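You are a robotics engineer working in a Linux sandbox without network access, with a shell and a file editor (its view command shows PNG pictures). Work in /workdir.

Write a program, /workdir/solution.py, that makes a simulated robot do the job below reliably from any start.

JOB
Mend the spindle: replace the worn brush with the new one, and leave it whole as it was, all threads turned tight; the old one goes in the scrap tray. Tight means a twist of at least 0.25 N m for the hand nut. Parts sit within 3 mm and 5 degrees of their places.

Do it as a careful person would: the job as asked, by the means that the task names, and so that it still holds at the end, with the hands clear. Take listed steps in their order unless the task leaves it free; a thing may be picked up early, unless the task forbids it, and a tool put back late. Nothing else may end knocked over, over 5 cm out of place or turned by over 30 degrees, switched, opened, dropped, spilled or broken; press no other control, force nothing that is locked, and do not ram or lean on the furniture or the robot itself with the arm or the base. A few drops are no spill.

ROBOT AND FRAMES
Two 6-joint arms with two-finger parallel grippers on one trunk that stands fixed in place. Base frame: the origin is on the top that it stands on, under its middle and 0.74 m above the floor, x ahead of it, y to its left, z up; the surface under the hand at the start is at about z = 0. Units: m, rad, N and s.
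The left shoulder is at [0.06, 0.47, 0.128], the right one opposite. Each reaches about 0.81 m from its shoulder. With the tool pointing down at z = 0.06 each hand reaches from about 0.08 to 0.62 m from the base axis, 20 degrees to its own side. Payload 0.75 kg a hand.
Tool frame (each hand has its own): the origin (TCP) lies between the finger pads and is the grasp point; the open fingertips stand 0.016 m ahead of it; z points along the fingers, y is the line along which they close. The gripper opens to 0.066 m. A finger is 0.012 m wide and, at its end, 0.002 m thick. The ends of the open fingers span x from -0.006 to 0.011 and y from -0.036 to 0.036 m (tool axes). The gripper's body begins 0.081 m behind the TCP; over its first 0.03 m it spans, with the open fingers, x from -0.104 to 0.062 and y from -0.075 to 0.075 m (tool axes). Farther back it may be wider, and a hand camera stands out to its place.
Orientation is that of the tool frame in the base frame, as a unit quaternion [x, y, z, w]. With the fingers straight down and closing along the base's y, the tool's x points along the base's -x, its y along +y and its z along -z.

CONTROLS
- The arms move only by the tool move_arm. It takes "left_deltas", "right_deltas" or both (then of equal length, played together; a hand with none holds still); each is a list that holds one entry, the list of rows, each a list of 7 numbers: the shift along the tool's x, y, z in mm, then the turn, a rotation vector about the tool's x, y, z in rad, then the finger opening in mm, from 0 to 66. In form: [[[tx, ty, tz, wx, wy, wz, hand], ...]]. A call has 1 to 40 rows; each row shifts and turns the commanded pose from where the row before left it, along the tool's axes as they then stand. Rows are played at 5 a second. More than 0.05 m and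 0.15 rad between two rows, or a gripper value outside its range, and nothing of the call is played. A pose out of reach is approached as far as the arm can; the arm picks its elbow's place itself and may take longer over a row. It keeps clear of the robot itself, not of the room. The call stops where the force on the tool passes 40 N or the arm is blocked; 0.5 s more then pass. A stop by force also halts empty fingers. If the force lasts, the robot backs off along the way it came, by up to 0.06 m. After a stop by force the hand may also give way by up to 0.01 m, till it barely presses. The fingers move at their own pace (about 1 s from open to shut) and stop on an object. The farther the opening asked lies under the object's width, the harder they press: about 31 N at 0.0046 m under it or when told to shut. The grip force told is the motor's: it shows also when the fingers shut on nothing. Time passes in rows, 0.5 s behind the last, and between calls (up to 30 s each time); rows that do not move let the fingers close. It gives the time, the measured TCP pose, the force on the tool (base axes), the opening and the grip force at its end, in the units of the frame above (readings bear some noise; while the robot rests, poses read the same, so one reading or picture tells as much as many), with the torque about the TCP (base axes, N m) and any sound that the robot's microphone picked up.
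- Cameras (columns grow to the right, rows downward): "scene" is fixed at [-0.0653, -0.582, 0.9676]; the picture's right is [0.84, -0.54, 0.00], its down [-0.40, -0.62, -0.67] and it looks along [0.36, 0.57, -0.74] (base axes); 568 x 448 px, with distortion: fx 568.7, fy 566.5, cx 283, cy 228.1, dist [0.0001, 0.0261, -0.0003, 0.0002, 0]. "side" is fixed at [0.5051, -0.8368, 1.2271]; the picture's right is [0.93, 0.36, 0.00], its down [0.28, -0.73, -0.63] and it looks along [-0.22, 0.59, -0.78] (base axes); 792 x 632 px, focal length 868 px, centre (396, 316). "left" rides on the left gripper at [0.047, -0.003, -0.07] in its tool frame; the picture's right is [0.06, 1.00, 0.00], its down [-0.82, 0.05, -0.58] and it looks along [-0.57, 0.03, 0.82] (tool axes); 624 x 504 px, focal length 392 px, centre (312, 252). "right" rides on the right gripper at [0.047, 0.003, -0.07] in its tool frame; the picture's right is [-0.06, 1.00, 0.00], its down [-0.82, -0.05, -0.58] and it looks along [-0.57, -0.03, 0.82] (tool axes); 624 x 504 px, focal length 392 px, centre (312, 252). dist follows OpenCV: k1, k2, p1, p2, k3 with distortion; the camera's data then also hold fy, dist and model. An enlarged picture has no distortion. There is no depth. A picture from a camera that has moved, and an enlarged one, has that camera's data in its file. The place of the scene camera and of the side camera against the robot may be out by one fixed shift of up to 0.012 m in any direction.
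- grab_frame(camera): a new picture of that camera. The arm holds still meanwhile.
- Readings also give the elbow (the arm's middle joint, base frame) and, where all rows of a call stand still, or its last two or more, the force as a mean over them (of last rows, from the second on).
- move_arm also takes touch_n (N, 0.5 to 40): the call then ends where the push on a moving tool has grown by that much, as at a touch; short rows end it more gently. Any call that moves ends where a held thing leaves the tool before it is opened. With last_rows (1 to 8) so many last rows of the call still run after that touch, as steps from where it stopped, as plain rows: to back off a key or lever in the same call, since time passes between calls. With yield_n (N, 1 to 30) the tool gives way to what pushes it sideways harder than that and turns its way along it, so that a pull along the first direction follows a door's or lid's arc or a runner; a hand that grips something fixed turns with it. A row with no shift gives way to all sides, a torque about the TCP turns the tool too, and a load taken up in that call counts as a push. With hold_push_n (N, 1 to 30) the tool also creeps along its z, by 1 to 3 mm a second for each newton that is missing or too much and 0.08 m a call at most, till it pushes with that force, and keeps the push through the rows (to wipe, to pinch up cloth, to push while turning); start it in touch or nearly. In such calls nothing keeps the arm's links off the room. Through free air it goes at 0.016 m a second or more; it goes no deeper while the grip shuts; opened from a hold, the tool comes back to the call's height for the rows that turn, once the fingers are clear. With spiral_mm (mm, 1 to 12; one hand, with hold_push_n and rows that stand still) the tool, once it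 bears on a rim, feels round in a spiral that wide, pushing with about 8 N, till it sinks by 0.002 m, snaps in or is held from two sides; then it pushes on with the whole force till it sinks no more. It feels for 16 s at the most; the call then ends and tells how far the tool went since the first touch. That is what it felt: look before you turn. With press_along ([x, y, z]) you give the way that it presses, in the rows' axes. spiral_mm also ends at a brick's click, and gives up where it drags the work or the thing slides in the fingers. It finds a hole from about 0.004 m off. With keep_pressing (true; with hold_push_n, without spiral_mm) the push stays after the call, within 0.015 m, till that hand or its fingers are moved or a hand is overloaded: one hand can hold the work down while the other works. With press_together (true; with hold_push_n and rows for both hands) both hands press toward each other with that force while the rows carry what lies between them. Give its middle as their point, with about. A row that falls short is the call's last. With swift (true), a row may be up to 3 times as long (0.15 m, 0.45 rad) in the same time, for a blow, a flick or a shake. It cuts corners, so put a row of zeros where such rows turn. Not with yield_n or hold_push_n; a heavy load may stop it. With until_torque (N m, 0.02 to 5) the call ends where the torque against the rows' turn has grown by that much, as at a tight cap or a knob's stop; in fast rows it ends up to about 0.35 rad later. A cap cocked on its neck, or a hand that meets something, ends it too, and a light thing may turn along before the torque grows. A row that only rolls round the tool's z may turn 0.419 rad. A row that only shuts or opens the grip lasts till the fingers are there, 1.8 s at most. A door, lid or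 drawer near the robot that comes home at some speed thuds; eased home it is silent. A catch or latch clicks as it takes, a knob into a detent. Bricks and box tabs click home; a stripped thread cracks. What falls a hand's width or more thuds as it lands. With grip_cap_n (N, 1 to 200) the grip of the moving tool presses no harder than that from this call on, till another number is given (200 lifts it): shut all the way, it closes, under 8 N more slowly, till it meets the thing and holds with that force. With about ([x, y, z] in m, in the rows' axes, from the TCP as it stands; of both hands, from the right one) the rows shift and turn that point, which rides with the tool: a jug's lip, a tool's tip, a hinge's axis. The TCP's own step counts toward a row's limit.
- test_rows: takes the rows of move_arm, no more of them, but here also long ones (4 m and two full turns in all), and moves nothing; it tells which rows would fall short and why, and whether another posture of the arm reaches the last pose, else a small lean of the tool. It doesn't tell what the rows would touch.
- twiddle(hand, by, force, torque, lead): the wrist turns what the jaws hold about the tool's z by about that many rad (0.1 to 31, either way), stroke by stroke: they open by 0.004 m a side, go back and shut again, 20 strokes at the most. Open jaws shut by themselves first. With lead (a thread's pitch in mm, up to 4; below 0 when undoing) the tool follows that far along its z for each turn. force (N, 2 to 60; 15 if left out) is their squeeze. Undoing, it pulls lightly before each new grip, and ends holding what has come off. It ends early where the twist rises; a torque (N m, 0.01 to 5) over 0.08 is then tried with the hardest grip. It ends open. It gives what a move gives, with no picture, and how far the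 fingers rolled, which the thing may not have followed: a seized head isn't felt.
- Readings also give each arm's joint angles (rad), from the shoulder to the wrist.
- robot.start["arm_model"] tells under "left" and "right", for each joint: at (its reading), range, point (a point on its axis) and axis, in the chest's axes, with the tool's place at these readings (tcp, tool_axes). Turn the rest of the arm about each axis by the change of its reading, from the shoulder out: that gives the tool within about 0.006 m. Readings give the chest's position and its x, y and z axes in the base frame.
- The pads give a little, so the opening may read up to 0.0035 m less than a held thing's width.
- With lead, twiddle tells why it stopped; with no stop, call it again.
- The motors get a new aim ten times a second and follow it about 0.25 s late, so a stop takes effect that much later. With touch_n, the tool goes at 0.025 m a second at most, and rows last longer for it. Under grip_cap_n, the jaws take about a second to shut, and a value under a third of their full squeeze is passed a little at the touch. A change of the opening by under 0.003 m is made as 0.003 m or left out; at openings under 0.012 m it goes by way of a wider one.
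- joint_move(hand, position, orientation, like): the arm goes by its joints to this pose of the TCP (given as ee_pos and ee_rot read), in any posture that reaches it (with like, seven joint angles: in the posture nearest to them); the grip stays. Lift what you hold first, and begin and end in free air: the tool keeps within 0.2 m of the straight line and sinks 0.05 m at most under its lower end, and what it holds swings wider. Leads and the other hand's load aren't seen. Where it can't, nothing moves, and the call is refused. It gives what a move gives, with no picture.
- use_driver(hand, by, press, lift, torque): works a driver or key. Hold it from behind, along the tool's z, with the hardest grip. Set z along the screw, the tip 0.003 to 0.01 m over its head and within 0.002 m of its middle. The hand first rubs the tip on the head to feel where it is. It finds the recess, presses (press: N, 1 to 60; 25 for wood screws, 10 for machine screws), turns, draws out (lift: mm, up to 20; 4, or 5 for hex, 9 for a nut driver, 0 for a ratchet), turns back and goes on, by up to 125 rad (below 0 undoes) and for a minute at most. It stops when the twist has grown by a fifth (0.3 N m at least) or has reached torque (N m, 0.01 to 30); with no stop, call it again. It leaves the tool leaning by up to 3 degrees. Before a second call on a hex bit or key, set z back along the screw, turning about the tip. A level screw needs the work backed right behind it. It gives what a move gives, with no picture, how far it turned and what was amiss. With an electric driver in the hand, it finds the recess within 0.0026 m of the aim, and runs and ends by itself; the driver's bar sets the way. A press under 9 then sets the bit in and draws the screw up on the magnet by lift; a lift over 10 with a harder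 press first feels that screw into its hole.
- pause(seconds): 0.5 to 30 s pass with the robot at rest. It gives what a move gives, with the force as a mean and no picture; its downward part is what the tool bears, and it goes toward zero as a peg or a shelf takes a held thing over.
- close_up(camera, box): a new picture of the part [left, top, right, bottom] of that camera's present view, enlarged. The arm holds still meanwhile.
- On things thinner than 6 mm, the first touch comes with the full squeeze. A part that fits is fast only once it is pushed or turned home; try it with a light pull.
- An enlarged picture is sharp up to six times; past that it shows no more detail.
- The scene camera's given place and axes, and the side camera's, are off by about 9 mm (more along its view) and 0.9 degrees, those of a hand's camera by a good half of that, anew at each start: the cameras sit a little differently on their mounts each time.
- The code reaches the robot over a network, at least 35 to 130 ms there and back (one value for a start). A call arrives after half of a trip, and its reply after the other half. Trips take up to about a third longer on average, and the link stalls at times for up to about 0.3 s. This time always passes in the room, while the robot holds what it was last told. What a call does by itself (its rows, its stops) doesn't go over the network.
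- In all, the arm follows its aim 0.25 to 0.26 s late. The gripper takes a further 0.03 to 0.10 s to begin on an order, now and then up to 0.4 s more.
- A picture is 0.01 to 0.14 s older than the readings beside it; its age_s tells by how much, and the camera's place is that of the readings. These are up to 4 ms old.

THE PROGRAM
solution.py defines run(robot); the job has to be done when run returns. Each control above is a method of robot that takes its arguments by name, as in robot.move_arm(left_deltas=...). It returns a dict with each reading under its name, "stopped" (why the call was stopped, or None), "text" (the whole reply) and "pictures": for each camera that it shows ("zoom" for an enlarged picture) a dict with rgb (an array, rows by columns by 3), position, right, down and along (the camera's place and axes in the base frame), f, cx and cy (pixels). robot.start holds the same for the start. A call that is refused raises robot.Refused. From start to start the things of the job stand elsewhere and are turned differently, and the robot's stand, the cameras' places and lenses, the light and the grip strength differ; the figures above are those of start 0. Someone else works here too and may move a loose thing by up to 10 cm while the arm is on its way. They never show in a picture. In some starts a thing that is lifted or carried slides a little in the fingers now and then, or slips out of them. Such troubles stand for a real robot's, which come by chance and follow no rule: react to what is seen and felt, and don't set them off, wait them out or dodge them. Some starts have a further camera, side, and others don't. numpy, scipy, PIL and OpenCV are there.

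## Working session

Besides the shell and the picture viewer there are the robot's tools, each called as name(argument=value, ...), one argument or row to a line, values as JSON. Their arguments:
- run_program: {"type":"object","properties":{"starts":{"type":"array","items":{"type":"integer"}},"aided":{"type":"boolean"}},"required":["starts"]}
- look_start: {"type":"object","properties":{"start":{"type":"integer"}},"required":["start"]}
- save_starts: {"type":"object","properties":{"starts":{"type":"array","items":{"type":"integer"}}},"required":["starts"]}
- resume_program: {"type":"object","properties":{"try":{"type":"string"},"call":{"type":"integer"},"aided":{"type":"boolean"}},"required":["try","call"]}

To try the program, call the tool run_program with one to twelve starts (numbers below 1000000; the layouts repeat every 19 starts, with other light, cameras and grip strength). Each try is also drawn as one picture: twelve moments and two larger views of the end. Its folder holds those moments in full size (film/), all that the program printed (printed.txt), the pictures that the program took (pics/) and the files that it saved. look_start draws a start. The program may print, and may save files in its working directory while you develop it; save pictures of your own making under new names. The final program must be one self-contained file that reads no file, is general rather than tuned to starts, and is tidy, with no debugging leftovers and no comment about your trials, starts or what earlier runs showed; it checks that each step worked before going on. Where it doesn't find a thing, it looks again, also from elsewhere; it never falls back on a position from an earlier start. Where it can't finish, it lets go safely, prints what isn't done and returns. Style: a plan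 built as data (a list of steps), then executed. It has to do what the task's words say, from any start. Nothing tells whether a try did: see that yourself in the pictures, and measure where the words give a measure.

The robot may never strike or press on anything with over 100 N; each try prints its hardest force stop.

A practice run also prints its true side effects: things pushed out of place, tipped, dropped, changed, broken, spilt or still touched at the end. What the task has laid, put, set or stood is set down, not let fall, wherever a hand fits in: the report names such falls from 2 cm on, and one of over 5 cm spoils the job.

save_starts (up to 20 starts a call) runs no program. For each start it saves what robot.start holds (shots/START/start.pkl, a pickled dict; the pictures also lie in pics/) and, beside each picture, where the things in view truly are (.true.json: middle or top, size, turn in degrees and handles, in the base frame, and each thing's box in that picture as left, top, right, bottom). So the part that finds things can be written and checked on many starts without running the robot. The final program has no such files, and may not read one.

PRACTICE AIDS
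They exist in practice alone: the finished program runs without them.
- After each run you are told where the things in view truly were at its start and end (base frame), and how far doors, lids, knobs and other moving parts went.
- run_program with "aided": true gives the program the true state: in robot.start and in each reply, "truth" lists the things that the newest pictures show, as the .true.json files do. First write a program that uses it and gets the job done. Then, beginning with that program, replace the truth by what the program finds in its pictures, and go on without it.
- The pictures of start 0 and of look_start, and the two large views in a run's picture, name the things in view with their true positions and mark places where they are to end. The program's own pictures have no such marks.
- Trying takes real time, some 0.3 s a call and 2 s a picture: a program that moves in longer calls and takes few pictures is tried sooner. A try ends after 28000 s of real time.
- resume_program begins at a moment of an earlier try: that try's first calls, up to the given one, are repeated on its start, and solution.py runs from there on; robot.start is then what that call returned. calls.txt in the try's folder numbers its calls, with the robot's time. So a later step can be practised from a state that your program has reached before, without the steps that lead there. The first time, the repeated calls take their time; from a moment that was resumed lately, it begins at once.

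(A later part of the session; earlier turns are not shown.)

```bash
cd /workdir; python3 -c "
import json,glob,pickle
for s in range(19):
    d=pickle.load(open(f'shots/{s}/start.pkl','rb'))
    print('---',s, list(d['pictures']), d['left_ee_pos'], d['right_ee_pos'], d['pictures']['scene']['position'], d['pictures']['scene']['rgb'].shape)
    seen={}
    for f in glob.glob(f'shots/{s}/pics/*.true.json'):
        t=json.load(open(f))
        for x in (t if isinstance(t,list) else t.get('things',t)):
            seen[x['name']]=x
    for n,x in seen.items(): print('   ',{k:v for k,v in x.items() if k!='box'})
"
```

```text
--- 0 ['scene', 'right', 'left', 'side'] [0.2872, 0.2073, 0.3355] [0.3005, -0.4704, 0.3241] [-0.0653 -0.582   0.9676] (448, 568, 3)
    {'name': 'new brush', 'centre': [0.178, -0.146, 0.016], 'size': [0.102, 0.102, 0.031], 'yaw': 81.0, 'tilt': 0, 'foot_top_z': [0.0, 0.031]}
    {'name': 'felt disc', 'centre': [0.28, 0.2, 0.1], 'size': [0.102, 0.102, 0.031], 'yaw': -90.0, 'tilt': 0, 'foot_top_z': [0.085, 0.116]}
    {'name': 'cotton mop', 'centre': [0.28, 0.2, 0.131], 'size': [0.102, 0.102, 0.031], 'yaw': -90.0, 'tilt': 0, 'foot_top_z': [0.116, 0.147]}
    {'name': 'clamp flange', 'centre': [0.28, 0.2, 0.155], 'size': [0.058, 0.058, 0.017], 'yaw': -90.0, 'tilt': 0, 'foot_top_z': [0.147, 0.164]}
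    {'name': 'hand nut', 'centre': [0.28, 0.2, 0.174], 'size': [0.042, 0.042, 0.021], 'yaw': -90.0, 'tilt': 0, 'foot_top_z': [0.164, 0.185]}
    {'name': 'worn brush', 'centre': [0.28, 0.2, 0.056], 'size': [0.102, 0.102, 0.031], 'yaw': -90.0, 'tilt': 0, 'foot_top_z': [0.04, 0.071]}
    {'name': 'scrap tray', 'top': [0.44, -0.175, 0.004], 'size': [0.14, 0.14], 'yaw': -90.0}
    {'name': 'leaflet', 'centre': [0.546, 0.352, 0.133], 'size': [0.42, 0.193, 0.265], 'yaw': -78.0, 'tilt': 0, 'foot_top_z': [0.0, 0.265]}
--- 1 ['scene', 'right', 'left', 'side'] [0.2903, 0.2032, 0.3352] [0.2721, -0.0971, 0.3352] [-0.7305  0.7091  0.8775] (448, 568, 3)
    {'name': 'new brush', 'centre': [0.124, -0.074, 0.016], 'size': [0.102, 0.102, 0.031], 'yaw': 75.0, 'tilt': 0, 'foot_top_z': [0.0, 0.031]}
    {'name': 'felt disc', 'centre': [0.23, 0.15, 0.1], 'size': [0.102, 0.102, 0.031], 'yaw': -90.0, 'tilt': 0, 'foot_top_z': [0.085, 0.116]}
    {'name': 'cotton mop', 'centre': [0.23, 0.15, 0.131], 'size': [0.102, 0.102, 0.031], 'yaw': -90.0, 'tilt': 0, 'foot_top_z': [0.116, 0.147]}
    {'name': 'clamp flange', 'centre': [0.23, 0.15, 0.155], 'size': [0.058, 0.058, 0.017], 'yaw': -90.0, 'tilt': 0, 'foot_top_z': [0.147, 0.164]}
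    {'name': 'hand nut', 'centre': [0.23, 0.15, 0.174], 'size': [0.042, 0.042, 0.021], 'yaw': -90.0, 'tilt': 0, 'foot_top_z': [0.164, 0.185]}
    {'name': 'worn brush', 'centre': [0.23, 0.15, 0.056], 'size': [0.102, 0.102, 0.031], 'yaw': -90.0, 'tilt': 0, 'foot_top_z': [0.04, 0.071]}
    {'name': 'scrap tray', 'centre': [0.39, -0.225, 0.013], 'size': [0.15, 0.15, 0.026], 'yaw': -90.0, 'tilt': 0, 'foot_top_z': [0.0, 0.026]}
    {'name': 'leaflet', 'centre': [0.491, 0.306, 0.133], 'size': [0.42, 0.193, 0.265], 'yaw': -71.0, 'tilt': 0, 'foot_top_z': [0.0, 0.265]}
--- 2 ['scene', 'right', 'left', 'side'] [0.3074, 0.2841, 0.3358] [0.3003, -0.47, 0.3244] [-0.2986 -0.7349  1.1657] (448, 568, 3)
    {'name': 'new brush', 'centre': [0.325, 0.06, 0.016], 'size': [0.102, 0.102, 0.031], 'yaw': -37.0, 'tilt': 0, 'foot_top_z': [0.0, 0.031]}
    {'name': 'felt disc', 'centre': [0.23, 0.2, 0.1], 'size': [0.102, 0.102, 0.031], 'yaw': -90.0, 'tilt': 0, 'foot_top_z': [0.085, 0.116]}
    {'name': 'cotton mop', 'centre': [0.23, 0.2, 0.131], 'size': [0.102, 0.102, 0.031], 'yaw': -90.0, 'tilt': 0, 'foot_top_z': [0.116, 0.147]}
    {'name': 'clamp flange', 'centre': [0.23, 0.2, 0.155], 'size': [0.058, 0.058, 0.017], 'yaw': -90.0, 'tilt': 0, 'foot_top_z': [0.147, 0.164]}
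    {'name': 'hand nut', 'centre': [0.23, 0.2, 0.174], 'size': [0.042, 0.042, 0.021], 'yaw': -90.0, 'tilt': 0, 'foot_top_z': [0.164, 0.185]}
    {'name': 'worn brush', 'centre': [0.23, 0.2, 0.056], 'size': [0.102, 0.102, 0.031], 'yaw': -90.0, 'tilt': 0, 'foot_top_z': [0.04, 0.071]}
    {'name': 'scrap tray', 'centre': [0.39, -0.175, 0.013], 'size': [0.15, 0.15, 0.026], 'yaw': -90.0, 'tilt': 0, 'foot_top_z': [0.0, 0.026]}
    {'name': 'leaflet', 'centre': [0.6, 0.108, 0.133], 'size': [0.42, 0.193, 0.265], 'yaw': -88.0, 'tilt': 0, 'foot_top_z': [0.0, 0.265]}
--- 3 ['scene', 'right', 'left', 'side'] [0.2543, 0.1368, 0.3349] [0.3004, -0.4703, 0.3246] [-0.1135 -0.6629  0.8507] (448, 568, 3)
    {'name': 'new brush', 'centre': [0.285, -0.194, 0.016], 'size': [0.102, 0.102, 0.031], 'yaw': 135.0, 'tilt': 0, 'foot_top_z': [0.0, 0.031]}
    {'name': 'felt disc', 'centre': [0.28, 0.15, 0.1], 'size': [0.102, 0.102, 0.031], 'yaw': -90.0, 'tilt': 0, 'foot_top_z': [0.085, 0.116]}
    {'name': 'cotton mop', 'centre': [0.28, 0.15, 0.131], 'size': [0.102, 0.102, 0.031], 'yaw': -90.0, 'tilt': 0, 'foot_top_z': [0.116, 0.147]}
    {'name': 'clamp flange', 'centre': [0.28, 0.15, 0.155], 'size': [0.058, 0.058, 0.017], 'yaw': -90.0, 'tilt': 0, 'foot_top_z': [0.147, 0.164]}
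    {'name': 'hand nut', 'centre': [0.28, 0.15, 0.174], 'size': [0.042, 0.042, 0.021], 'yaw': -90.0, 'tilt': 0, 'foot_top_z': [0.164, 0.185]}
    {'name': 'worn brush', 'centre': [0.28, 0.15, 0.056], 'size': [0.102, 0.102, 0.031], 'yaw': -90.0, 'tilt': 0, 'foot_top_z': [0.04, 0.071]}
    {'name': 'scrap tray', 'centre': [0.316, -0.014, 0.013], 'size': [0.15, 0.15, 0.026], 'yaw': -75.0, 'tilt': 0, 'foot_top_z': [0.0, 0.026]}
    {'name': 'leaflet', 'centre': [0.592, 0.16, 0.133], 'size': [0.42, 0.193, 0.265], 'yaw': -96.0, 'tilt': 0, 'foot_top_z': [0.0, 0.265]}
--- 4 ['scene', 'right', 'left', 'side'] [0.2991, 0.2928, 0.3359] [0.3001, -0.4706, 0.3246] [-0.2649 -0.5419  0.8332] (448, 568, 3)
    {'name': 'new brush', 'centre': [0.307, -0.217, 0.016], 'size': [0.102, 0.102, 0.031], 'yaw': 39.0, 'tilt': 0, 'foot_top_z': [0.0, 0.031]}
    {'name': 'felt disc', 'centre': [0.23, 0.2, 0.1], 'size': [0.102, 0.102, 0.031], 'yaw': -90.0, 'tilt': 0, 'foot_top_z': [0.085, 0.116]}
    {'name': 'cotton mop', 'centre': [0.23, 0.2, 0.131], 'size': [0.102, 0.102, 0.031], 'yaw': -90.0, 'tilt': 0, 'foot_top_z': [0.116, 0.147]}
    {'name': 'clamp flange', 'centre': [0.23, 0.2, 0.155], 'size': [0.058, 0.058, 0.017], 'yaw': -90.0, 'tilt': 0, 'foot_top_z': [0.147, 0.164]}
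    {'name': 'hand nut', 'centre': [0.23, 0.2, 0.174], 'size': [0.042, 0.042, 0.021], 'yaw': -90.0, 'tilt': 0, 'foot_top_z': [0.164, 0.185]}
    {'name': 'worn brush', 'centre': [0.23, 0.2, 0.056], 'size': [0.102, 0.102, 0.031], 'yaw': -90.0, 'tilt': 0, 'foot_top_z': [0.04, 0.071]}
    {'name': 'scrap tray', 'centre': [0.255, -0.008, 0.013], 'size': [0.15, 0.15, 0.026], 'yaw': 147.0, 'tilt': 0, 'foot_top_z': [0.0, 0.026]}
    {'name': 'leaflet', 'centre': [0.541, 0.092, 0.133], 'size': [0.42, 0.193, 0.265], 'yaw': -102.0, 'tilt': 0, 'foot_top_z': [0.0, 0.265]}
--- 5 ['scene', 'right', 'left', 'side'] [0.2902, 0.3018, 0.3361] [0.3004, -0.4705, 0.3246] [0.1868 1.559  1.1147] (448, 568, 3)
    {'name': 'new brush', 'centre': [0.212, 0.074, 0.016], 'size': [0.102, 0.102, 0.031], 'yaw': -5.0, 'tilt': 0, 'foot_top_z': [0.0, 0.031]}
    {'name': 'felt disc', 'centre': [0.28, 0.2, 0.1], 'size': [0.102, 0.102, 0.031], 'yaw': -90.0, 'tilt': 0, 'foot_top_z': [0.085, 0.116]}
    {'name': 'cotton mop', 'centre': [0.28, 0.2, 0.131], 'size': [0.102, 0.102, 0.031], 'yaw': -90.0, 'tilt': 0, 'foot_top_z': [0.116, 0.147]}
    {'name': 'clamp flange', 'centre': [0.28, 0.2, 0.155], 'size': [0.058, 0.058, 0.017], 'yaw': -90.0, 'tilt': 0, 'foot_top_z': [0.147, 0.164]}
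    {'name': 'hand nut', 'centre': [0.28, 0.2, 0.174], 'size': [0.042, 0.042, 0.021], 'yaw': -90.0, 'tilt': 0, 'foot_top_z': [0.164, 0.185]}
    {'name': 'worn brush', 'centre': [0.28, 0.2, 0.056], 'size': [0.102, 0.102, 0.031], 'yaw': -90.0, 'tilt': 0, 'foot_top_z': [0.04, 0.071]}
    {'name': 'scrap tray', 'centre': [0.254, -0.217, 0.013], 'size': [0.15, 0.15, 0.026], 'yaw': -52.0, 'tilt': 0, 'foot_top_z': [0.0, 0.026]}
    {'name': 'leaflet', 'centre': [0.586, 0.333, 0.133], 'size': [0.42, 0.193, 0.265], 'yaw': -108.0, 'tilt': 0, 'foot_top_z': [0.0, 0.265]}
--- 6 ['scene', 'right', 'left', 'side'] [0.2576, 0.132, 0.3355] [0.3003, -0.4703, 0.3244] [-1.1683  1.2499  1.3534] (448, 568, 3)
    {'name': 'new brush', 'centre': [0.257, -0.015, 0.016], 'size': [0.102, 0.102, 0.031], 'yaw': -116.0, 'tilt': 0, 'foot_top_z': [0.0, 0.031]}
    {'name': 'felt disc', 'centre': [0.28, 0.15, 0.1], 'size': [0.102, 0.102, 0.031], 'yaw': -90.0, 'tilt': 0, 'foot_top_z': [0.085, 0.116]}
    {'name': 'cotton mop', 'centre': [0.28, 0.15, 0.131], 'size': [0.102, 0.102, 0.031], 'yaw': -90.0, 'tilt': 0, 'foot_top_z': [0.116, 0.147]}
    {'name': 'clamp flange', 'centre': [0.28, 0.15, 0.155], 'size': [0.058, 0.058, 0.017], 'yaw': -90.0, 'tilt': 0, 'foot_top_z': [0.147, 0.164]}
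    {'name': 'hand nut', 'centre': [0.28, 0.15, 0.174], 'size': [0.042, 0.042, 0.021], 'yaw': -90.0, 'tilt': 0, 'foot_top_z': [0.164, 0.185]}
    {'name': 'worn brush', 'centre': [0.28, 0.15, 0.056], 'size': [0.102, 0.102, 0.031], 'yaw': -90.0, 'tilt': 0, 'foot_top_z': [0.04, 0.071]}
    {'name': 'scrap tray', 'centre': [0.31, -0.206, 0.013], 'size': [0.15, 0.15, 0.026], 'yaw': 30.0, 'tilt': 0, 'foot_top_z': [0.0, 0.026]}
    {'name': 'leaflet', 'centre': [0.503, 0.278, 0.133], 'size': [0.42, 0.193, 0.265], 'yaw': -83.0, 'tilt': 0, 'foot_top_z': [0.0, 0.265]}
--- 7 ['scene', 'right', 'left', 'side'] [0.2729, 0.0952, 0.3351] [0.253, -0.139, 0.3353] [-0.3786 -0.4844  1.147 ] (448, 568, 3)
    {'name': 'new brush', 'centre': [0.319, -0.258, 0.016], 'size': [0.102, 0.102, 0.031], 'yaw': -3.0, 'tilt': 0, 'foot_top_z': [0.0, 0.031]}
    {'name': 'felt disc', 'centre': [0.28, 0.1, 0.1], 'size': [0.102, 0.102, 0.031], 'yaw': -90.0, 'tilt': 0, 'foot_top_z': [0.085, 0.116]}
    {'name': 'cotton mop', 'centre': [0.28, 0.1, 0.131], 'size': [0.102, 0.102, 0.031], 'yaw': -90.0, 'tilt': 0, 'foot_top_z': [0.116, 0.147]}
    {'name': 'clamp flange', 'centre': [0.28, 0.1, 0.155], 'size': [0.058, 0.058, 0.017], 'yaw': -90.0, 'tilt': 0, 'foot_top_z': [0.147, 0.164]}
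    {'name': 'hand nut', 'centre': [0.28, 0.1, 0.174], 'size': [0.042, 0.042, 0.021], 'yaw': -90.0, 'tilt': 0, 'foot_top_z': [0.164, 0.185]}
    {'name': 'worn brush', 'centre': [0.28, 0.1, 0.056], 'size': [0.102, 0.102, 0.031], 'yaw': -90.0, 'tilt': 0, 'foot_top_z': [0.04, 0.071]}
    {'name': 'scrap tray', 'centre': [0.234, -0.073, 0.013], 'size': [0.15, 0.15, 0.026], 'yaw': -137.0, 'tilt': 0, 'foot_top_z': [0.0, 0.026]}
    {'name': 'leaflet', 'centre': [0.544, -0.014, 0.133], 'size': [0.42, 0.193, 0.265], 'yaw': -103.0, 'tilt': 0, 'foot_top_z': [0.0, 0.265]}
--- 8 ['scene', 'right', 'left', 'side'] [0.3038, 0.1823, 0.3352] [0.3008, -0.4698, 0.3246] [-1.0261 -1.399   1.3823] (448, 568, 3)
    {'name': 'new brush', 'centre': [0.245, 0.022, 0.016], 'size': [0.102, 0.102, 0.031], 'yaw': 102.0, 'tilt': 0, 'foot_top_z': [0.0, 0.031]}
    {'name': 'felt disc', 'centre': [0.28, 0.15, 0.1], 'size': [0.102, 0.102, 0.031], 'yaw': -90.0, 'tilt': 0, 'foot_top_z': [0.085, 0.116]}
    {'name': 'cotton mop', 'centre': [0.28, 0.15, 0.131], 'size': [0.102, 0.102, 0.031], 'yaw': -90.0, 'tilt': 0, 'foot_top_z': [0.116, 0.147]}
    {'name': 'clamp flange', 'centre': [0.28, 0.15, 0.155], 'size': [0.058, 0.058, 0.017], 'yaw': -90.0, 'tilt': 0, 'foot_top_z': [0.147, 0.164]}
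    {'name': 'hand nut', 'centre': [0.28, 0.15, 0.174], 'size': [0.042, 0.042, 0.021], 'yaw': -90.0, 'tilt': 0, 'foot_top_z': [0.164, 0.185]}
    {'name': 'worn brush', 'centre': [0.28, 0.15, 0.056], 'size': [0.102, 0.102, 0.031], 'yaw': -90.0, 'tilt': 0, 'foot_top_z': [0.04, 0.071]}
    {'name': 'scrap tray', 'centre': [0.44, -0.225, 0.013], 'size': [0.15, 0.15, 0.026], 'yaw': -90.0, 'tilt': 0, 'foot_top_z': [0.0, 0.026]}
    {'name': 'leaflet', 'centre': [0.561, 0.117, 0.133], 'size': [0.42, 0.193, 0.265], 'yaw': -95.0, 'tilt': 0, 'foot_top_z': [0.0, 0.265]}
--- 9 ['scene', 'right', 'left', 'side'] [0.2594, 0.1276, 0.3346] [0.2682, -0.1063, 0.3344] [ 0.5423 -0.7002  0.7152] (448, 568, 3)
    {'name': 'new brush', 'centre': [0.235, -0.048, 0.016], 'size': [0.102, 0.102, 0.031], 'yaw': -58.0, 'tilt': 0, 'foot_top_z': [0.0, 0.031]}
    {'name': 'felt disc', 'centre': [0.28, 0.15, 0.1], 'size': [0.102, 0.102, 0.031], 'yaw': -90.0, 'tilt': 0, 'foot_top_z': [0.085, 0.116]}
    {'name': 'cotton mop', 'centre': [0.28, 0.15, 0.131], 'size': [0.102, 0.102, 0.031], 'yaw': -90.0, 'tilt': 0, 'foot_top_z': [0.116, 0.147]}
    {'name': 'clamp flange', 'centre': [0.28, 0.15, 0.155], 'size': [0.058, 0.058, 0.017], 'yaw': -90.0, 'tilt': 0, 'foot_top_z': [0.147, 0.164]}
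    {'name': 'hand nut', 'centre': [0.28, 0.15, 0.174], 'size': [0.042, 0.042, 0.021], 'yaw': -90.0, 'tilt': 0, 'foot_top_z': [0.164, 0.185]}
    {'name': 'worn brush', 'centre': [0.28, 0.15, 0.056], 'size': [0.102, 0.102, 0.031], 'yaw': -90.0, 'tilt': 0, 'foot_top_z': [0.04, 0.071]}
    {'name': 'scrap tray', 'centre': [0.315, -0.267, 0.013], 'size': [0.15, 0.15, 0.026], 'yaw': 39.0, 'tilt': 0, 'foot_top_z': [0.0, 0.026]}
    {'name': 'leaflet', 'centre': [0.505, 0.173, 0.133], 'size': [0.42, 0.193, 0.265], 'yaw': -108.0, 'tilt': 0, 'foot_top_z': [0.0, 0.265]}
--- 10 ['scene', 'right', 'left', 'side'] [0.2944, 0.1969, 0.335] [0.3006, -0.4697, 0.3243] [-0.8305  1.6058  1.3321] (448, 568, 3)
    {'name': 'new brush', 'centre': [0.215, -0.02, 0.016], 'size': [0.102, 0.102, 0.031], 'yaw': -83.0, 'tilt': 0, 'foot_top_z': [0.0, 0.031]}
    {'name': 'felt disc', 'centre': [0.18, 0.15, 0.1], 'size': [0.102, 0.102, 0.031], 'yaw': -90.0, 'tilt': 0, 'foot_top_z': [0.085, 0.116]}
    {'name': 'cotton mop', 'centre': [0.18, 0.15, 0.131], 'size': [0.102, 0.102, 0.031], 'yaw': -90.0, 'tilt': 0, 'foot_top_z': [0.116, 0.147]}
    {'name': 'clamp flange', 'centre': [0.18, 0.15, 0.155], 'size': [0.058, 0.058, 0.017], 'yaw': -90.0, 'tilt': 0, 'foot_top_z': [0.147, 0.164]}
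    {'name': 'hand nut', 'centre': [0.18, 0.15, 0.174], 'size': [0.042, 0.042, 0.021], 'yaw': -90.0, 'tilt': 0, 'foot_top_z': [0.164, 0.185]}
    {'name': 'worn brush', 'centre': [0.18, 0.15, 0.056], 'size': [0.102, 0.102, 0.031], 'yaw': -90.0, 'tilt': 0, 'foot_top_z': [0.04, 0.071]}
    {'name': 'scrap tray', 'centre': [0.143, -0.256, 0.013], 'size': [0.15, 0.15, 0.026], 'yaw': -18.0, 'tilt': 0, 'foot_top_z': [0.0, 0.026]}
    {'name': 'leaflet', 'centre': [0.509, 0.25, 0.133], 'size': [0.42, 0.193, 0.265], 'yaw': -86.0, 'tilt': 0, 'foot_top_z': [0.0, 0.265]}
--- 11 ['scene', 'right', 'left', 'side'] [0.2933, 0.1982, 0.3349] [0.3005, -0.4695, 0.3248] [-0.2918  0.3464  0.7609] (448, 568, 3)
    {'name': 'new brush', 'centre': [0.257, -0.03, 0.016], 'size': [0.102, 0.102, 0.031], 'yaw': 128.0, 'tilt': 0, 'foot_top_z': [0.0, 0.031]}
    {'name': 'felt disc', 'centre': [0.28, 0.2, 0.1], 'size': [0.102, 0.102, 0.031], 'yaw': -90.0, 'tilt': 0, 'foot_top_z': [0.085, 0.116]}
    {'name': 'cotton mop', 'centre': [0.28, 0.2, 0.131], 'size': [0.102, 0.102, 0.031], 'yaw': -90.0, 'tilt': 0, 'foot_top_z': [0.116, 0.147]}
    {'name': 'clamp flange', 'centre': [0.28, 0.2, 0.155], 'size': [0.058, 0.058, 0.017], 'yaw': -90.0, 'tilt': 0, 'foot_top_z': [0.147, 0.164]}
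    {'name': 'hand nut', 'centre': [0.28, 0.2, 0.174], 'size': [0.042, 0.042, 0.021], 'yaw': -90.0, 'tilt': 0, 'foot_top_z': [0.164, 0.185]}
    {'name': 'worn brush', 'centre': [0.28, 0.2, 0.056], 'size': [0.102, 0.102, 0.031], 'yaw': -90.0, 'tilt': 0, 'foot_top_z': [0.04, 0.071]}
    {'name': 'scrap tray', 'top': [0.44, -0.175, 0.004], 'size': [0.14, 0.14], 'yaw': -90.0}
    {'name': 'leaflet', 'centre': [0.509, 0.17, 0.133], 'size': [0.42, 0.193, 0.265], 'yaw': -78.0, 'tilt': 0, 'foot_top_z': [0.0, 0.265]}
--- 12 ['scene', 'right', 'left', 'side'] [0.3086, 0.1721, 0.335] [0.2667, -0.1094, 0.3346] [-0.2879  0.6532  1.0483] (448, 568, 3)
    {'name': 'new brush', 'centre': [0.351, -0.013, 0.016], 'size': [0.102, 0.102, 0.031], 'yaw': -12.0, 'tilt': 0, 'foot_top_z': [0.0, 0.031]}
    {'name': 'felt disc', 'centre': [0.28, 0.1, 0.1], 'size': [0.102, 0.102, 0.031], 'yaw': -90.0, 'tilt': 0, 'foot_top_z': [0.085, 0.116]}
    {'name': 'cotton mop', 'centre': [0.28, 0.1, 0.131], 'size': [0.102, 0.102, 0.031], 'yaw': -90.0, 'tilt': 0, 'foot_top_z': [0.116, 0.147]}
    {'name': 'clamp flange', 'centre': [0.28, 0.1, 0.155], 'size': [0.058, 0.058, 0.017], 'yaw': -90.0, 'tilt': 0, 'foot_top_z': [0.147, 0.164]}
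    {'name': 'hand nut', 'centre': [0.28, 0.1, 0.174], 'size': [0.042, 0.042, 0.021], 'yaw': -90.0, 'tilt': 0, 'foot_top_z': [0.164, 0.185]}
    {'name': 'worn brush', 'centre': [0.28, 0.1, 0.056], 'size': [0.102, 0.102, 0.031], 'yaw': -90.0, 'tilt': 0, 'foot_top_z': [0.04, 0.071]}
    {'name': 'scrap tray', 'centre': [0.2, -0.205, 0.013], 'size': [0.15, 0.15, 0.026], 'yaw': -77.0, 'tilt': 0, 'foot_top_z': [0.0, 0.026]}
    {'name': 'leaflet', 'centre': [0.578, 0.035, 0.133], 'size': [0.42, 0.193, 0.265], 'yaw': -90.0, 'tilt': 0, 'foot_top_z': [0.0, 0.265]}
--- 13 ['scene', 'right', 'left', 'side'] [0.2631, 0.1201, 0.3348] [0.3004, -0.4698, 0.3242] [-0.2676 -0.602   0.9239] (448, 568, 3)
    {'name': 'new brush', 'centre': [0.085, -0.163, 0.016], 'size': [0.102, 0.102, 0.031], 'yaw': 70.0, 'tilt': 0, 'foot_top_z': [0.0, 0.031]}
    {'name': 'felt disc', 'centre': [0.28, 0.15, 0.1], 'size': [0.102, 0.102, 0.031], 'yaw': -90.0, 'tilt': 0, 'foot_top_z': [0.085, 0.116]}
    {'name': 'cotton mop', 'centre': [0.28, 0.15, 0.131], 'size': [0.102, 0.102, 0.031], 'yaw': -90.0, 'tilt': 0, 'foot_top_z': [0.116, 0.147]}
    {'name': 'clamp flange', 'centre': [0.28, 0.15, 0.155], 'size': [0.058, 0.058, 0.017], 'yaw': -90.0, 'tilt': 0, 'foot_top_z': [0.147, 0.164]}
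    {'name': 'hand nut', 'centre': [0.28, 0.15, 0.174], 'size': [0.042, 0.042, 0.021], 'yaw': -90.0, 'tilt': 0, 'foot_top_z': [0.164, 0.185]}
    {'name': 'worn brush', 'centre': [0.28, 0.15, 0.056], 'size': [0.102, 0.102, 0.031], 'yaw': -90.0, 'tilt': 0, 'foot_top_z': [0.04, 0.071]}
    {'name': 'scrap tray', 'centre': [0.44, -0.225, 0.013], 'size': [0.15, 0.15, 0.026], 'yaw': -90.0, 'tilt': 0, 'foot_top_z': [0.0, 0.026]}
    {'name': 'leaflet', 'centre': [0.582, 0.103, 0.133], 'size': [0.42, 0.193, 0.265], 'yaw': -95.0, 'tilt': 0, 'foot_top_z': [0.0, 0.265]}
--- 14 ['scene', 'right', 'left', 'side'] [0.2941, 0.1967, 0.3351] [0.2728, -0.0949, 0.3345] [ 0.6085 -0.6573  0.7234] (448, 568, 3)
    {'name': 'new brush', 'centre': [0.199, -0.062, 0.016], 'size': [0.102, 0.102, 0.031], 'yaw': -144.0, 'tilt': 0, 'foot_top_z': [0.0, 0.031]}
    {'name': 'felt disc', 'centre': [0.28, 0.15, 0.1], 'size': [0.102, 0.102, 0.031], 'yaw': -90.0, 'tilt': 0, 'foot_top_z': [0.085, 0.116]}
    {'name': 'cotton mop', 'centre': [0.28, 0.15, 0.131], 'size': [0.102, 0.102, 0.031], 'yaw': -90.0, 'tilt': 0, 'foot_top_z': [0.116, 0.147]}
    {'name': 'clamp flange', 'centre': [0.28, 0.15, 0.155], 'size': [0.058, 0.058, 0.017], 'yaw': -90.0, 'tilt': 0, 'foot_top_z': [0.147, 0.164]}
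    {'name': 'hand nut', 'centre': [0.28, 0.15, 0.174], 'size': [0.042, 0.042, 0.021], 'yaw': -90.0, 'tilt': 0, 'foot_top_z': [0.164, 0.185]}
    {'name': 'worn brush', 'centre': [0.28, 0.15, 0.056], 'size': [0.102, 0.102, 0.031], 'yaw': -90.0, 'tilt': 0, 'foot_top_z': [0.04, 0.071]}
    {'name': 'scrap tray', 'centre': [0.44, -0.225, 0.013], 'size': [0.15, 0.15, 0.026], 'yaw': -90.0, 'tilt': 0, 'foot_top_z': [0.0, 0.026]}
    {'name': 'leaflet', 'centre': [0.521, 0.125, 0.133], 'size': [0.42, 0.193, 0.265], 'yaw': -90.0, 'tilt': 0, 'foot_top_z': [0.0, 0.265]}
--- 15 ['scene', 'right', 'left', 'side'] [0.2655, 0.1148, 0.3345] [0.2694, -0.1021, 0.3352] [-0.4168 -0.6298  1.1305] (448, 568, 3)
    {'name': 'new brush', 'centre': [0.315, 0.025, 0.016], 'size': [0.102, 0.102, 0.031], 'yaw': -98.0, 'tilt': 0, 'foot_top_z': [0.0, 0.031]}
    {'name': 'felt disc', 'centre': [0.23, 0.1, 0.1], 'size': [0.102, 0.102, 0.031], 'yaw': -90.0, 'tilt': 0, 'foot_top_z': [0.085, 0.116]}
    {'name': 'cotton mop', 'centre': [0.23, 0.1, 0.131], 'size': [0.102, 0.102, 0.031], 'yaw': -90.0, 'tilt': 0, 'foot_top_z': [0.116, 0.147]}
    {'name': 'clamp flange', 'centre': [0.23, 0.1, 0.155], 'size': [0.058, 0.058, 0.017], 'yaw': -90.0, 'tilt': 0, 'foot_top_z': [0.147, 0.164]}
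    {'name': 'hand nut', 'centre': [0.23, 0.1, 0.174], 'size': [0.042, 0.042, 0.021], 'yaw': -90.0, 'tilt': 0, 'foot_top_z': [0.164, 0.185]}
    {'name': 'worn brush', 'centre': [0.23, 0.1, 0.056], 'size': [0.102, 0.102, 0.031], 'yaw': -90.0, 'tilt': 0, 'foot_top_z': [0.04, 0.071]}
    {'name': 'scrap tray', 'centre': [0.39, -0.275, 0.013], 'size': [0.15, 0.15, 0.026], 'yaw': -90.0, 'tilt': 0, 'foot_top_z': [0.0, 0.026]}
    {'name': 'leaflet', 'centre': [0.492, 0.23, 0.133], 'size': [0.42, 0.193, 0.265], 'yaw': -88.0, 'tilt': 0, 'foot_top_z': [0.0, 0.265]}
--- 16 ['scene', 'right', 'left', 'side'] [0.2667, 0.1112, 0.3348] [0.275, -0.0876, 0.3346] [-0.3547  0.4633  0.7019] (448, 568, 3)
    {'name': 'new brush', 'centre': [0.186, -0.096, 0.016], 'size': [0.102, 0.102, 0.031], 'yaw': -150.0, 'tilt': 0, 'foot_top_z': [0.0, 0.031]}
    {'name': 'felt disc', 'centre': [0.28, 0.15, 0.1], 'size': [0.102, 0.102, 0.031], 'yaw': -90.0, 'tilt': 0, 'foot_top_z': [0.085, 0.116]}
    {'name': 'cotton mop', 'centre': [0.28, 0.15, 0.131], 'size': [0.102, 0.102, 0.031], 'yaw': -90.0, 'tilt': 0, 'foot_top_z': [0.116, 0.147]}
    {'name': 'clamp flange', 'centre': [0.28, 0.15, 0.155], 'size': [0.058, 0.058, 0.017], 'yaw': -90.0, 'tilt': 0, 'foot_top_z': [0.147, 0.164]}
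    {'name': 'hand nut', 'centre': [0.28, 0.15, 0.174], 'size': [0.042, 0.042, 0.021], 'yaw': -90.0, 'tilt': 0, 'foot_top_z': [0.164, 0.185]}
    {'name': 'worn brush', 'centre': [0.28, 0.15, 0.056], 'size': [0.102, 0.102, 0.031], 'yaw': -90.0, 'tilt': 0, 'foot_top_z': [0.04, 0.071]}
    {'name': 'scrap tray', 'centre': [0.44, -0.225, 0.013], 'size': [0.15, 0.15, 0.026], 'yaw': -90.0, 'tilt': 0, 'foot_top_z': [0.0, 0.026]}
    {'name': 'leaflet', 'centre': [0.507, 0.119, 0.133], 'size': [0.42, 0.193, 0.265], 'yaw': -80.0, 'tilt': 0, 'foot_top_z': [0.0, 0.265]}
--- 17 ['scene', 'right', 'left', 'side'] [0.2969, 0.1922, 0.3355] [0.3004, -0.4699, 0.3244] [-0.2821 -0.616   0.8043] (448, 568, 3)
    {'name': 'new brush', 'centre': [0.211, 0.005, 0.016], 'size': [0.102, 0.102, 0.031], 'yaw': 142.0, 'tilt': 0, 'foot_top_z': [0.0, 0.031]}
    {'name': 'felt disc', 'centre': [0.28, 0.15, 0.1], 'size': [0.102, 0.102, 0.031], 'yaw': -90.0, 'tilt': 0, 'foot_top_z': [0.085, 0.116]}
    {'name': 'cotton mop', 'centre': [0.28, 0.15, 0.131], 'size': [0.102, 0.102, 0.031], 'yaw': -90.0, 'tilt': 0, 'foot_top_z': [0.116, 0.147]}
    {'name': 'clamp flange', 'centre': [0.28, 0.15, 0.155], 'size': [0.058, 0.058, 0.017], 'yaw': -90.0, 'tilt': 0, 'foot_top_z': [0.147, 0.164]}
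    {'name': 'hand nut', 'centre': [0.28, 0.15, 0.174], 'size': [0.042, 0.042, 0.021], 'yaw': -90.0, 'tilt': 0, 'foot_top_z': [0.164, 0.185]}
    {'name': 'worn brush', 'centre': [0.28, 0.15, 0.056], 'size': [0.102, 0.102, 0.031], 'yaw': -90.0, 'tilt': 0, 'foot_top_z': [0.04, 0.071]}
    {'name': 'scrap tray', 'centre': [0.24, -0.192, 0.013], 'size': [0.15, 0.15, 0.026], 'yaw': -95.0, 'tilt': 0, 'foot_top_z': [0.0, 0.026]}
    {'name': 'leaflet', 'centre': [0.528, 0.108, 0.133], 'size': [0.42, 0.193, 0.265], 'yaw': -107.0, 'tilt': 0, 'foot_top_z': [0.0, 0.265]}
--- 18 ['scene', 'right', 'left', 'side'] [0.3014, 0.1853, 0.3351] [0.3001, -0.4704, 0.3246] [-0.0863 -1.0436  0.9368] (448, 568, 3)
    {'name': 'new brush', 'centre': [0.21, -0.09, 0.016], 'size': [0.102, 0.102, 0.031], 'yaw': 79.0, 'tilt': 0, 'foot_top_z': [0.0, 0.031]}
    {'name': 'felt disc', 'centre': [0.28, 0.15, 0.1], 'size': [0.102, 0.102, 0.031], 'yaw': -90.0, 'tilt': 0, 'foot_top_z': [0.085, 0.116]}
    {'name': 'cotton mop', 'centre': [0.28, 0.15, 0.131], 'size': [0.102, 0.102, 0.031], 'yaw': -90.0, 'tilt': 0, 'foot_top_z': [0.116, 0.147]}
    {'name': 'clamp flange', 'centre': [0.28, 0.15, 0.155], 'size': [0.058, 0.058, 0.017], 'yaw': -90.0, 'tilt': 0, 'foot_top_z': [0.147, 0.164]}
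    {'name': 'hand nut', 'centre': [0.28, 0.15, 0.174], 'size': [0.042, 0.042, 0.021], 'yaw': -90.0, 'tilt': 0, 'foot_top_z': [0.164, 0.185]}
    {'name': 'worn brush', 'centre': [0.28, 0.15, 0.056], 'size': [0.102, 0.102, 0.031], 'yaw': -90.0, 'tilt': 0, 'foot_top_z': [0.04, 0.071]}
    {'name': 'scrap tray', 'centre': [0.44, -0.225, 0.013], 'size': [0.15, 0.15, 0.026], 'yaw': -90.0, 'tilt': 0, 'foot_top_z': [0.0, 0.026]}
    {'name': 'leaflet', 'centre': [0.505, 0.18, 0.133], 'size': [0.42, 0.193, 0.265], 'yaw': -76.0, 'tilt': 0, 'foot_top_z': [0.0, 0.265]}
```

```bash
cd /workdir; mkdir -p tmp; python3 -c "
from PIL import Image
for cam,sz in [('scene',(568,448)),('side',(568,453)),('left',(468,378))]:
  for part,rng in enumerate([range(0,10),range(10,19)]):
    W=Image.new('RGB',(sz[0]*4,sz[1]*3))
    for i,s in enumerate(rng):
        W.paste(Image.open(f'shots/{s}/pics/000_{cam}.png').resize(sz),((i%4)*sz[0],(i//4)*sz[1]))
    W.save(f'tmp/{cam}{part}.jpg',quality=90)
"
```

```text
(no output)
```

View /workdir/tmp/scene0.jpg

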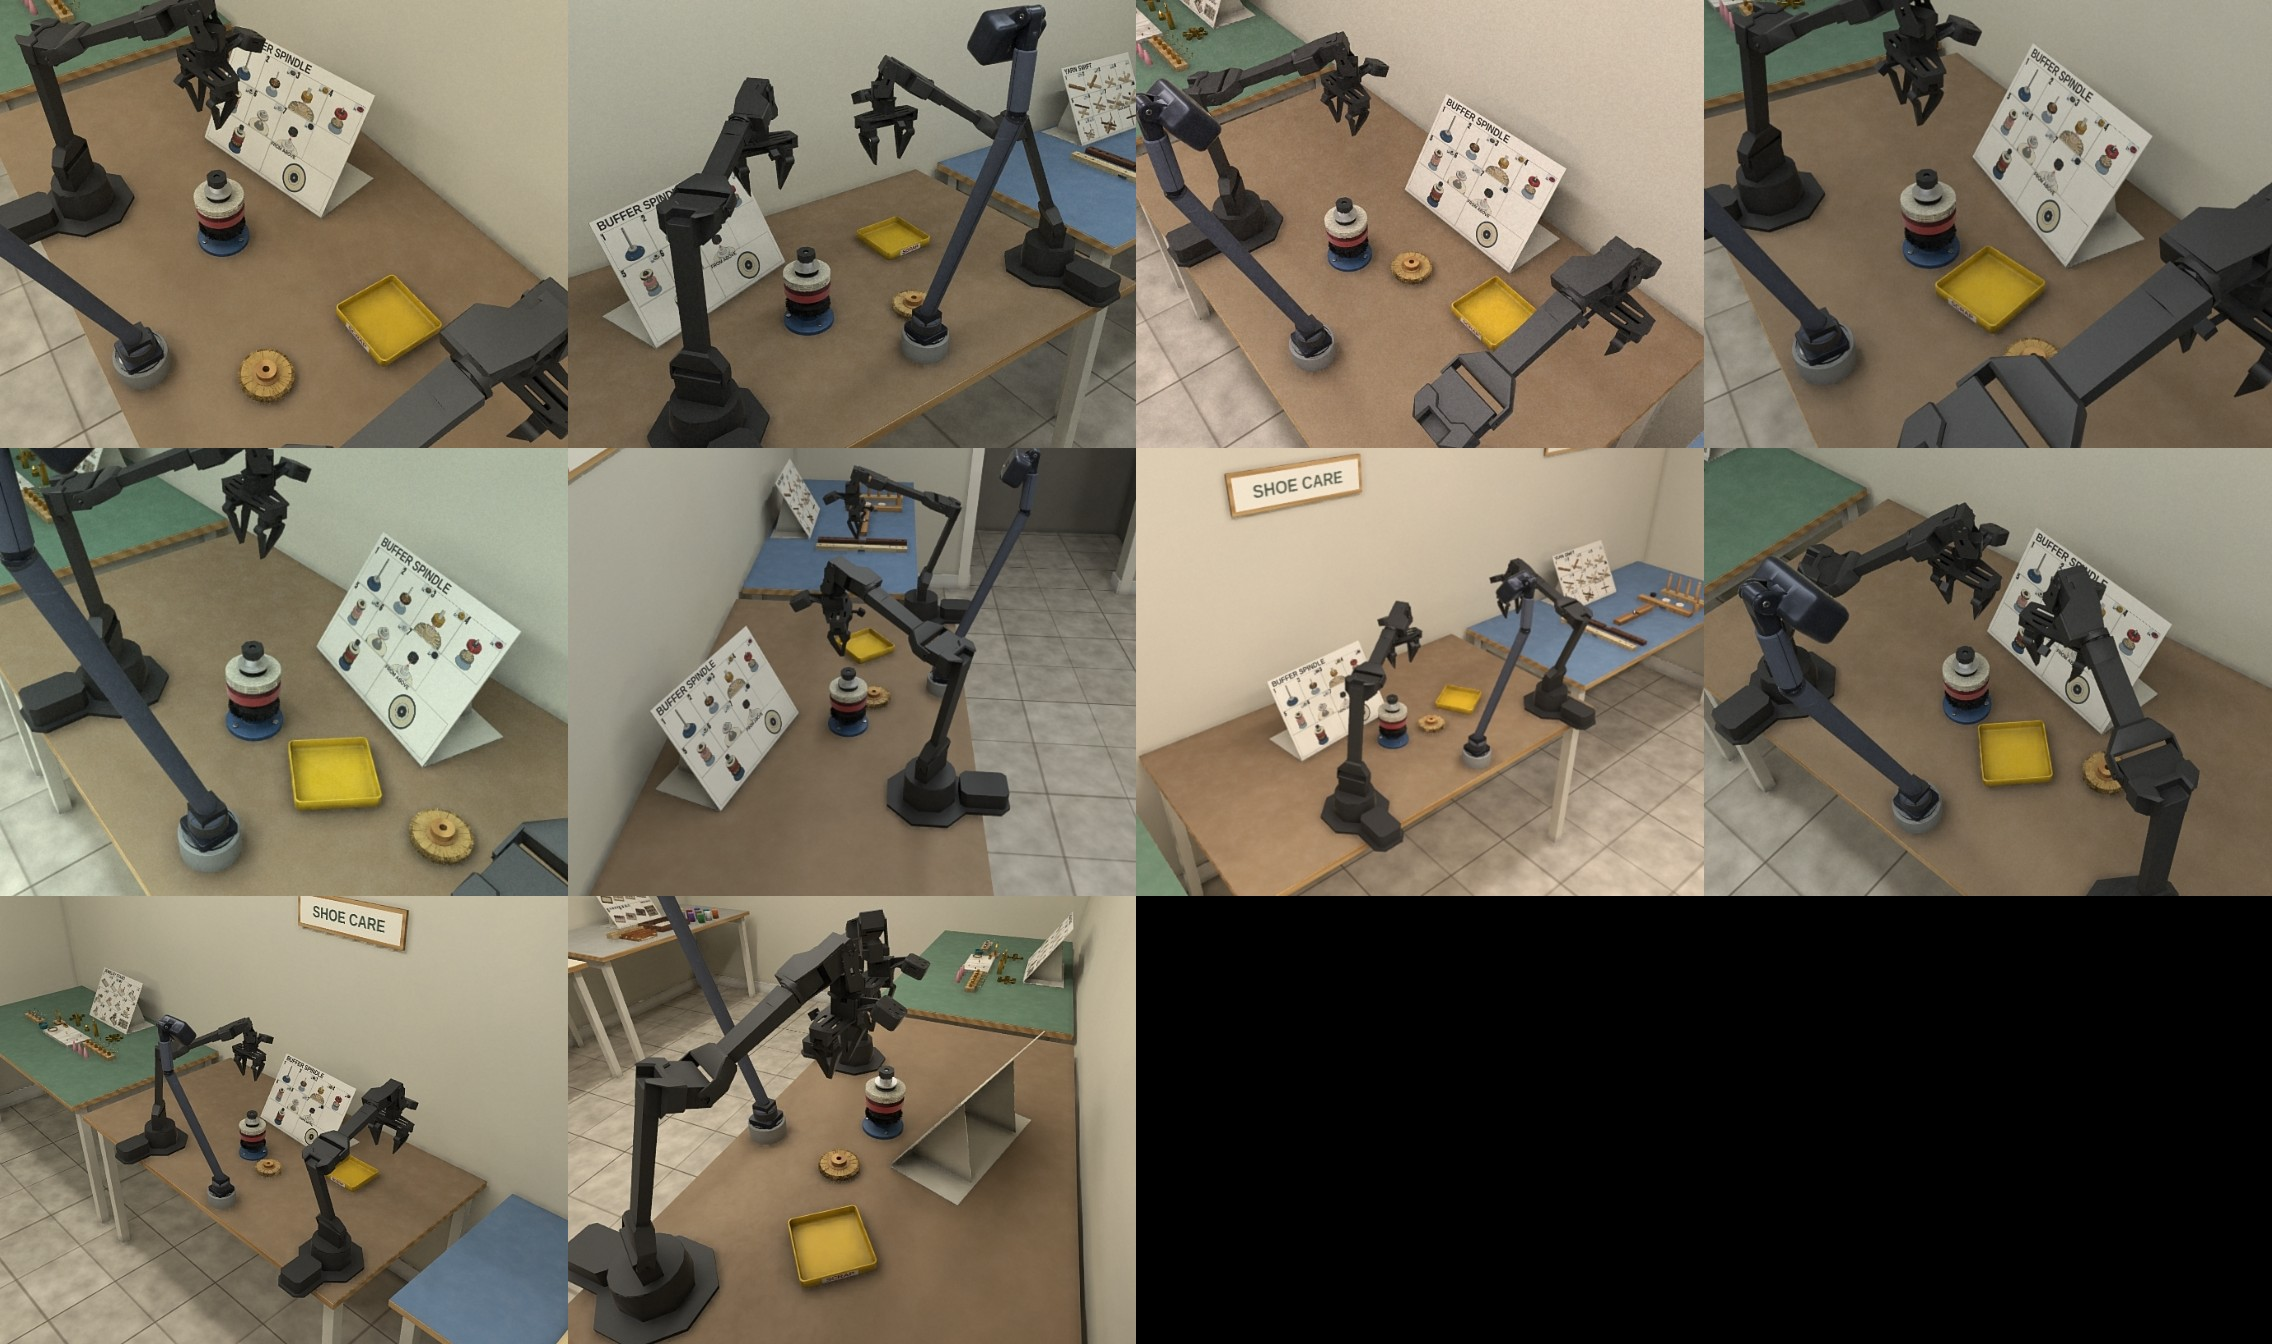

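View /workdir/tmp/scene1.jpg

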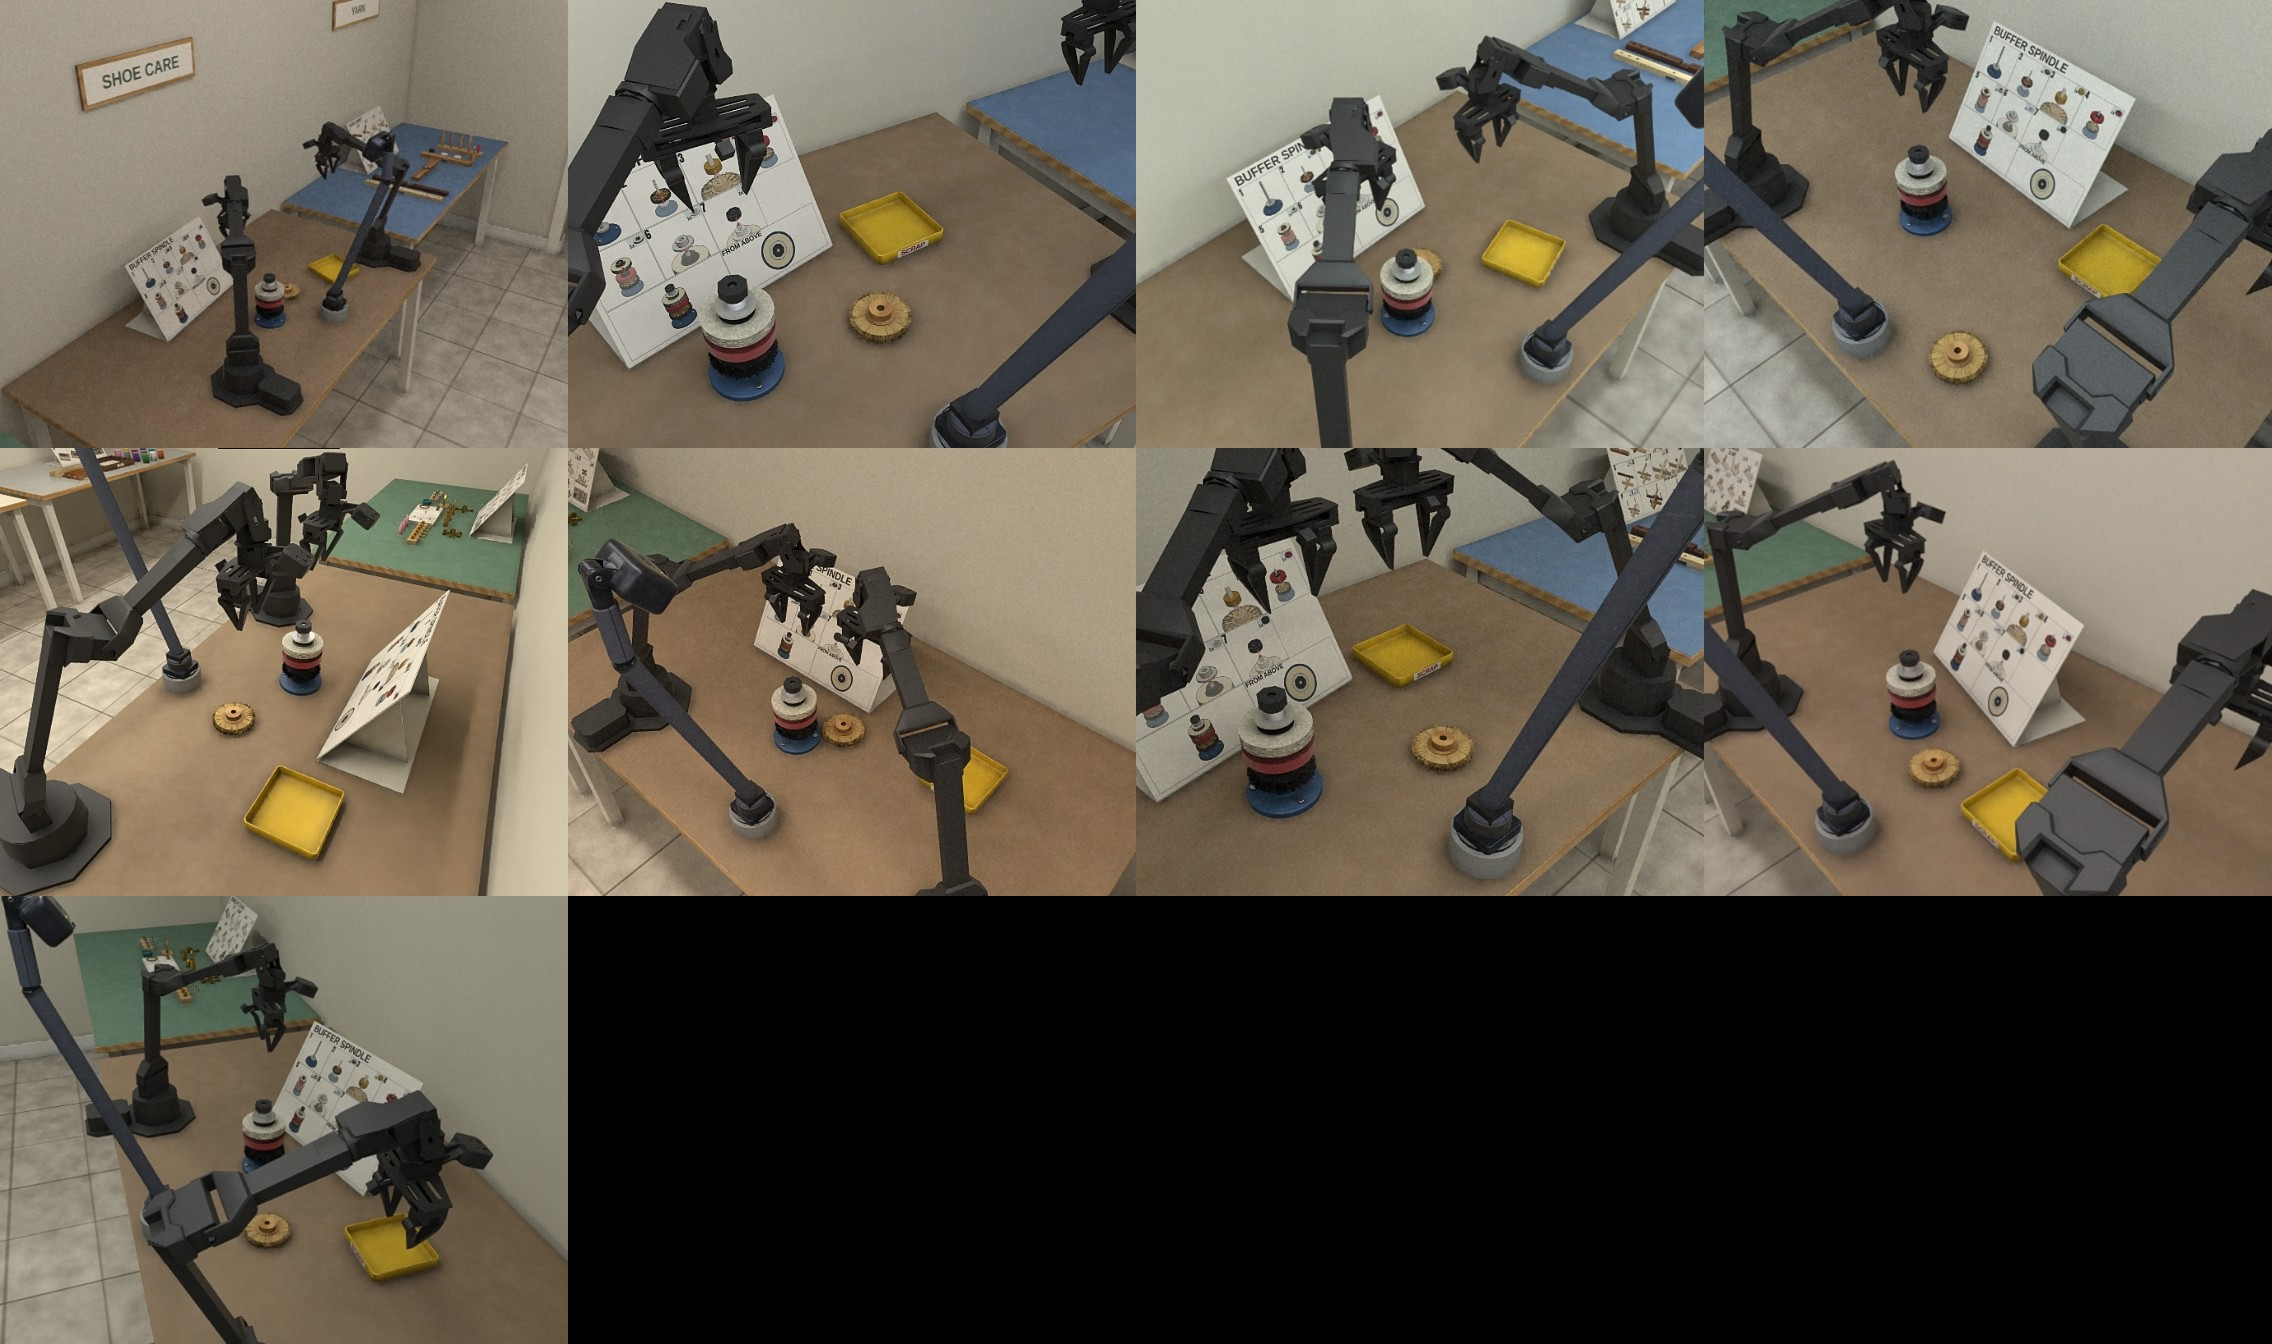

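```bash
cd /workdir; cat > solution.py <<'EOF'
import numpy as np, json
from PIL import Image
def run(robot):
    print([m for m in dir(robot) if not m.startswith('_')])
    print(robot.start.get('truth'))
    r=robot.close_up(camera='scene', box=[265,40,455,270]); print(r['text']); print({k:v for k,v in r['pictures']['zoom'].items() if k!='rgb'})
    r=robot.close_up(camera='scene', box=[270,55,370,155])
    r=robot.close_up(camera='scene', box=[350,90,450,190])
    r=robot.close_up(camera='scene', box=[270,120,370,220])
    r=robot.close_up(camera='scene', box=[170,160,280,270])
    r=robot.close_up(camera='left', box=[200,0,420,180]); print(r['text'])
    r=robot.grab_frame(camera='left'); print(r['text'])
    r=robot.move_arm(left_deltas=[[[0,0,0,0,0,0,66]]]); print(r['text']); print(r.keys(), r['pictures'].keys())
EOF
```

```text
(no output)
```

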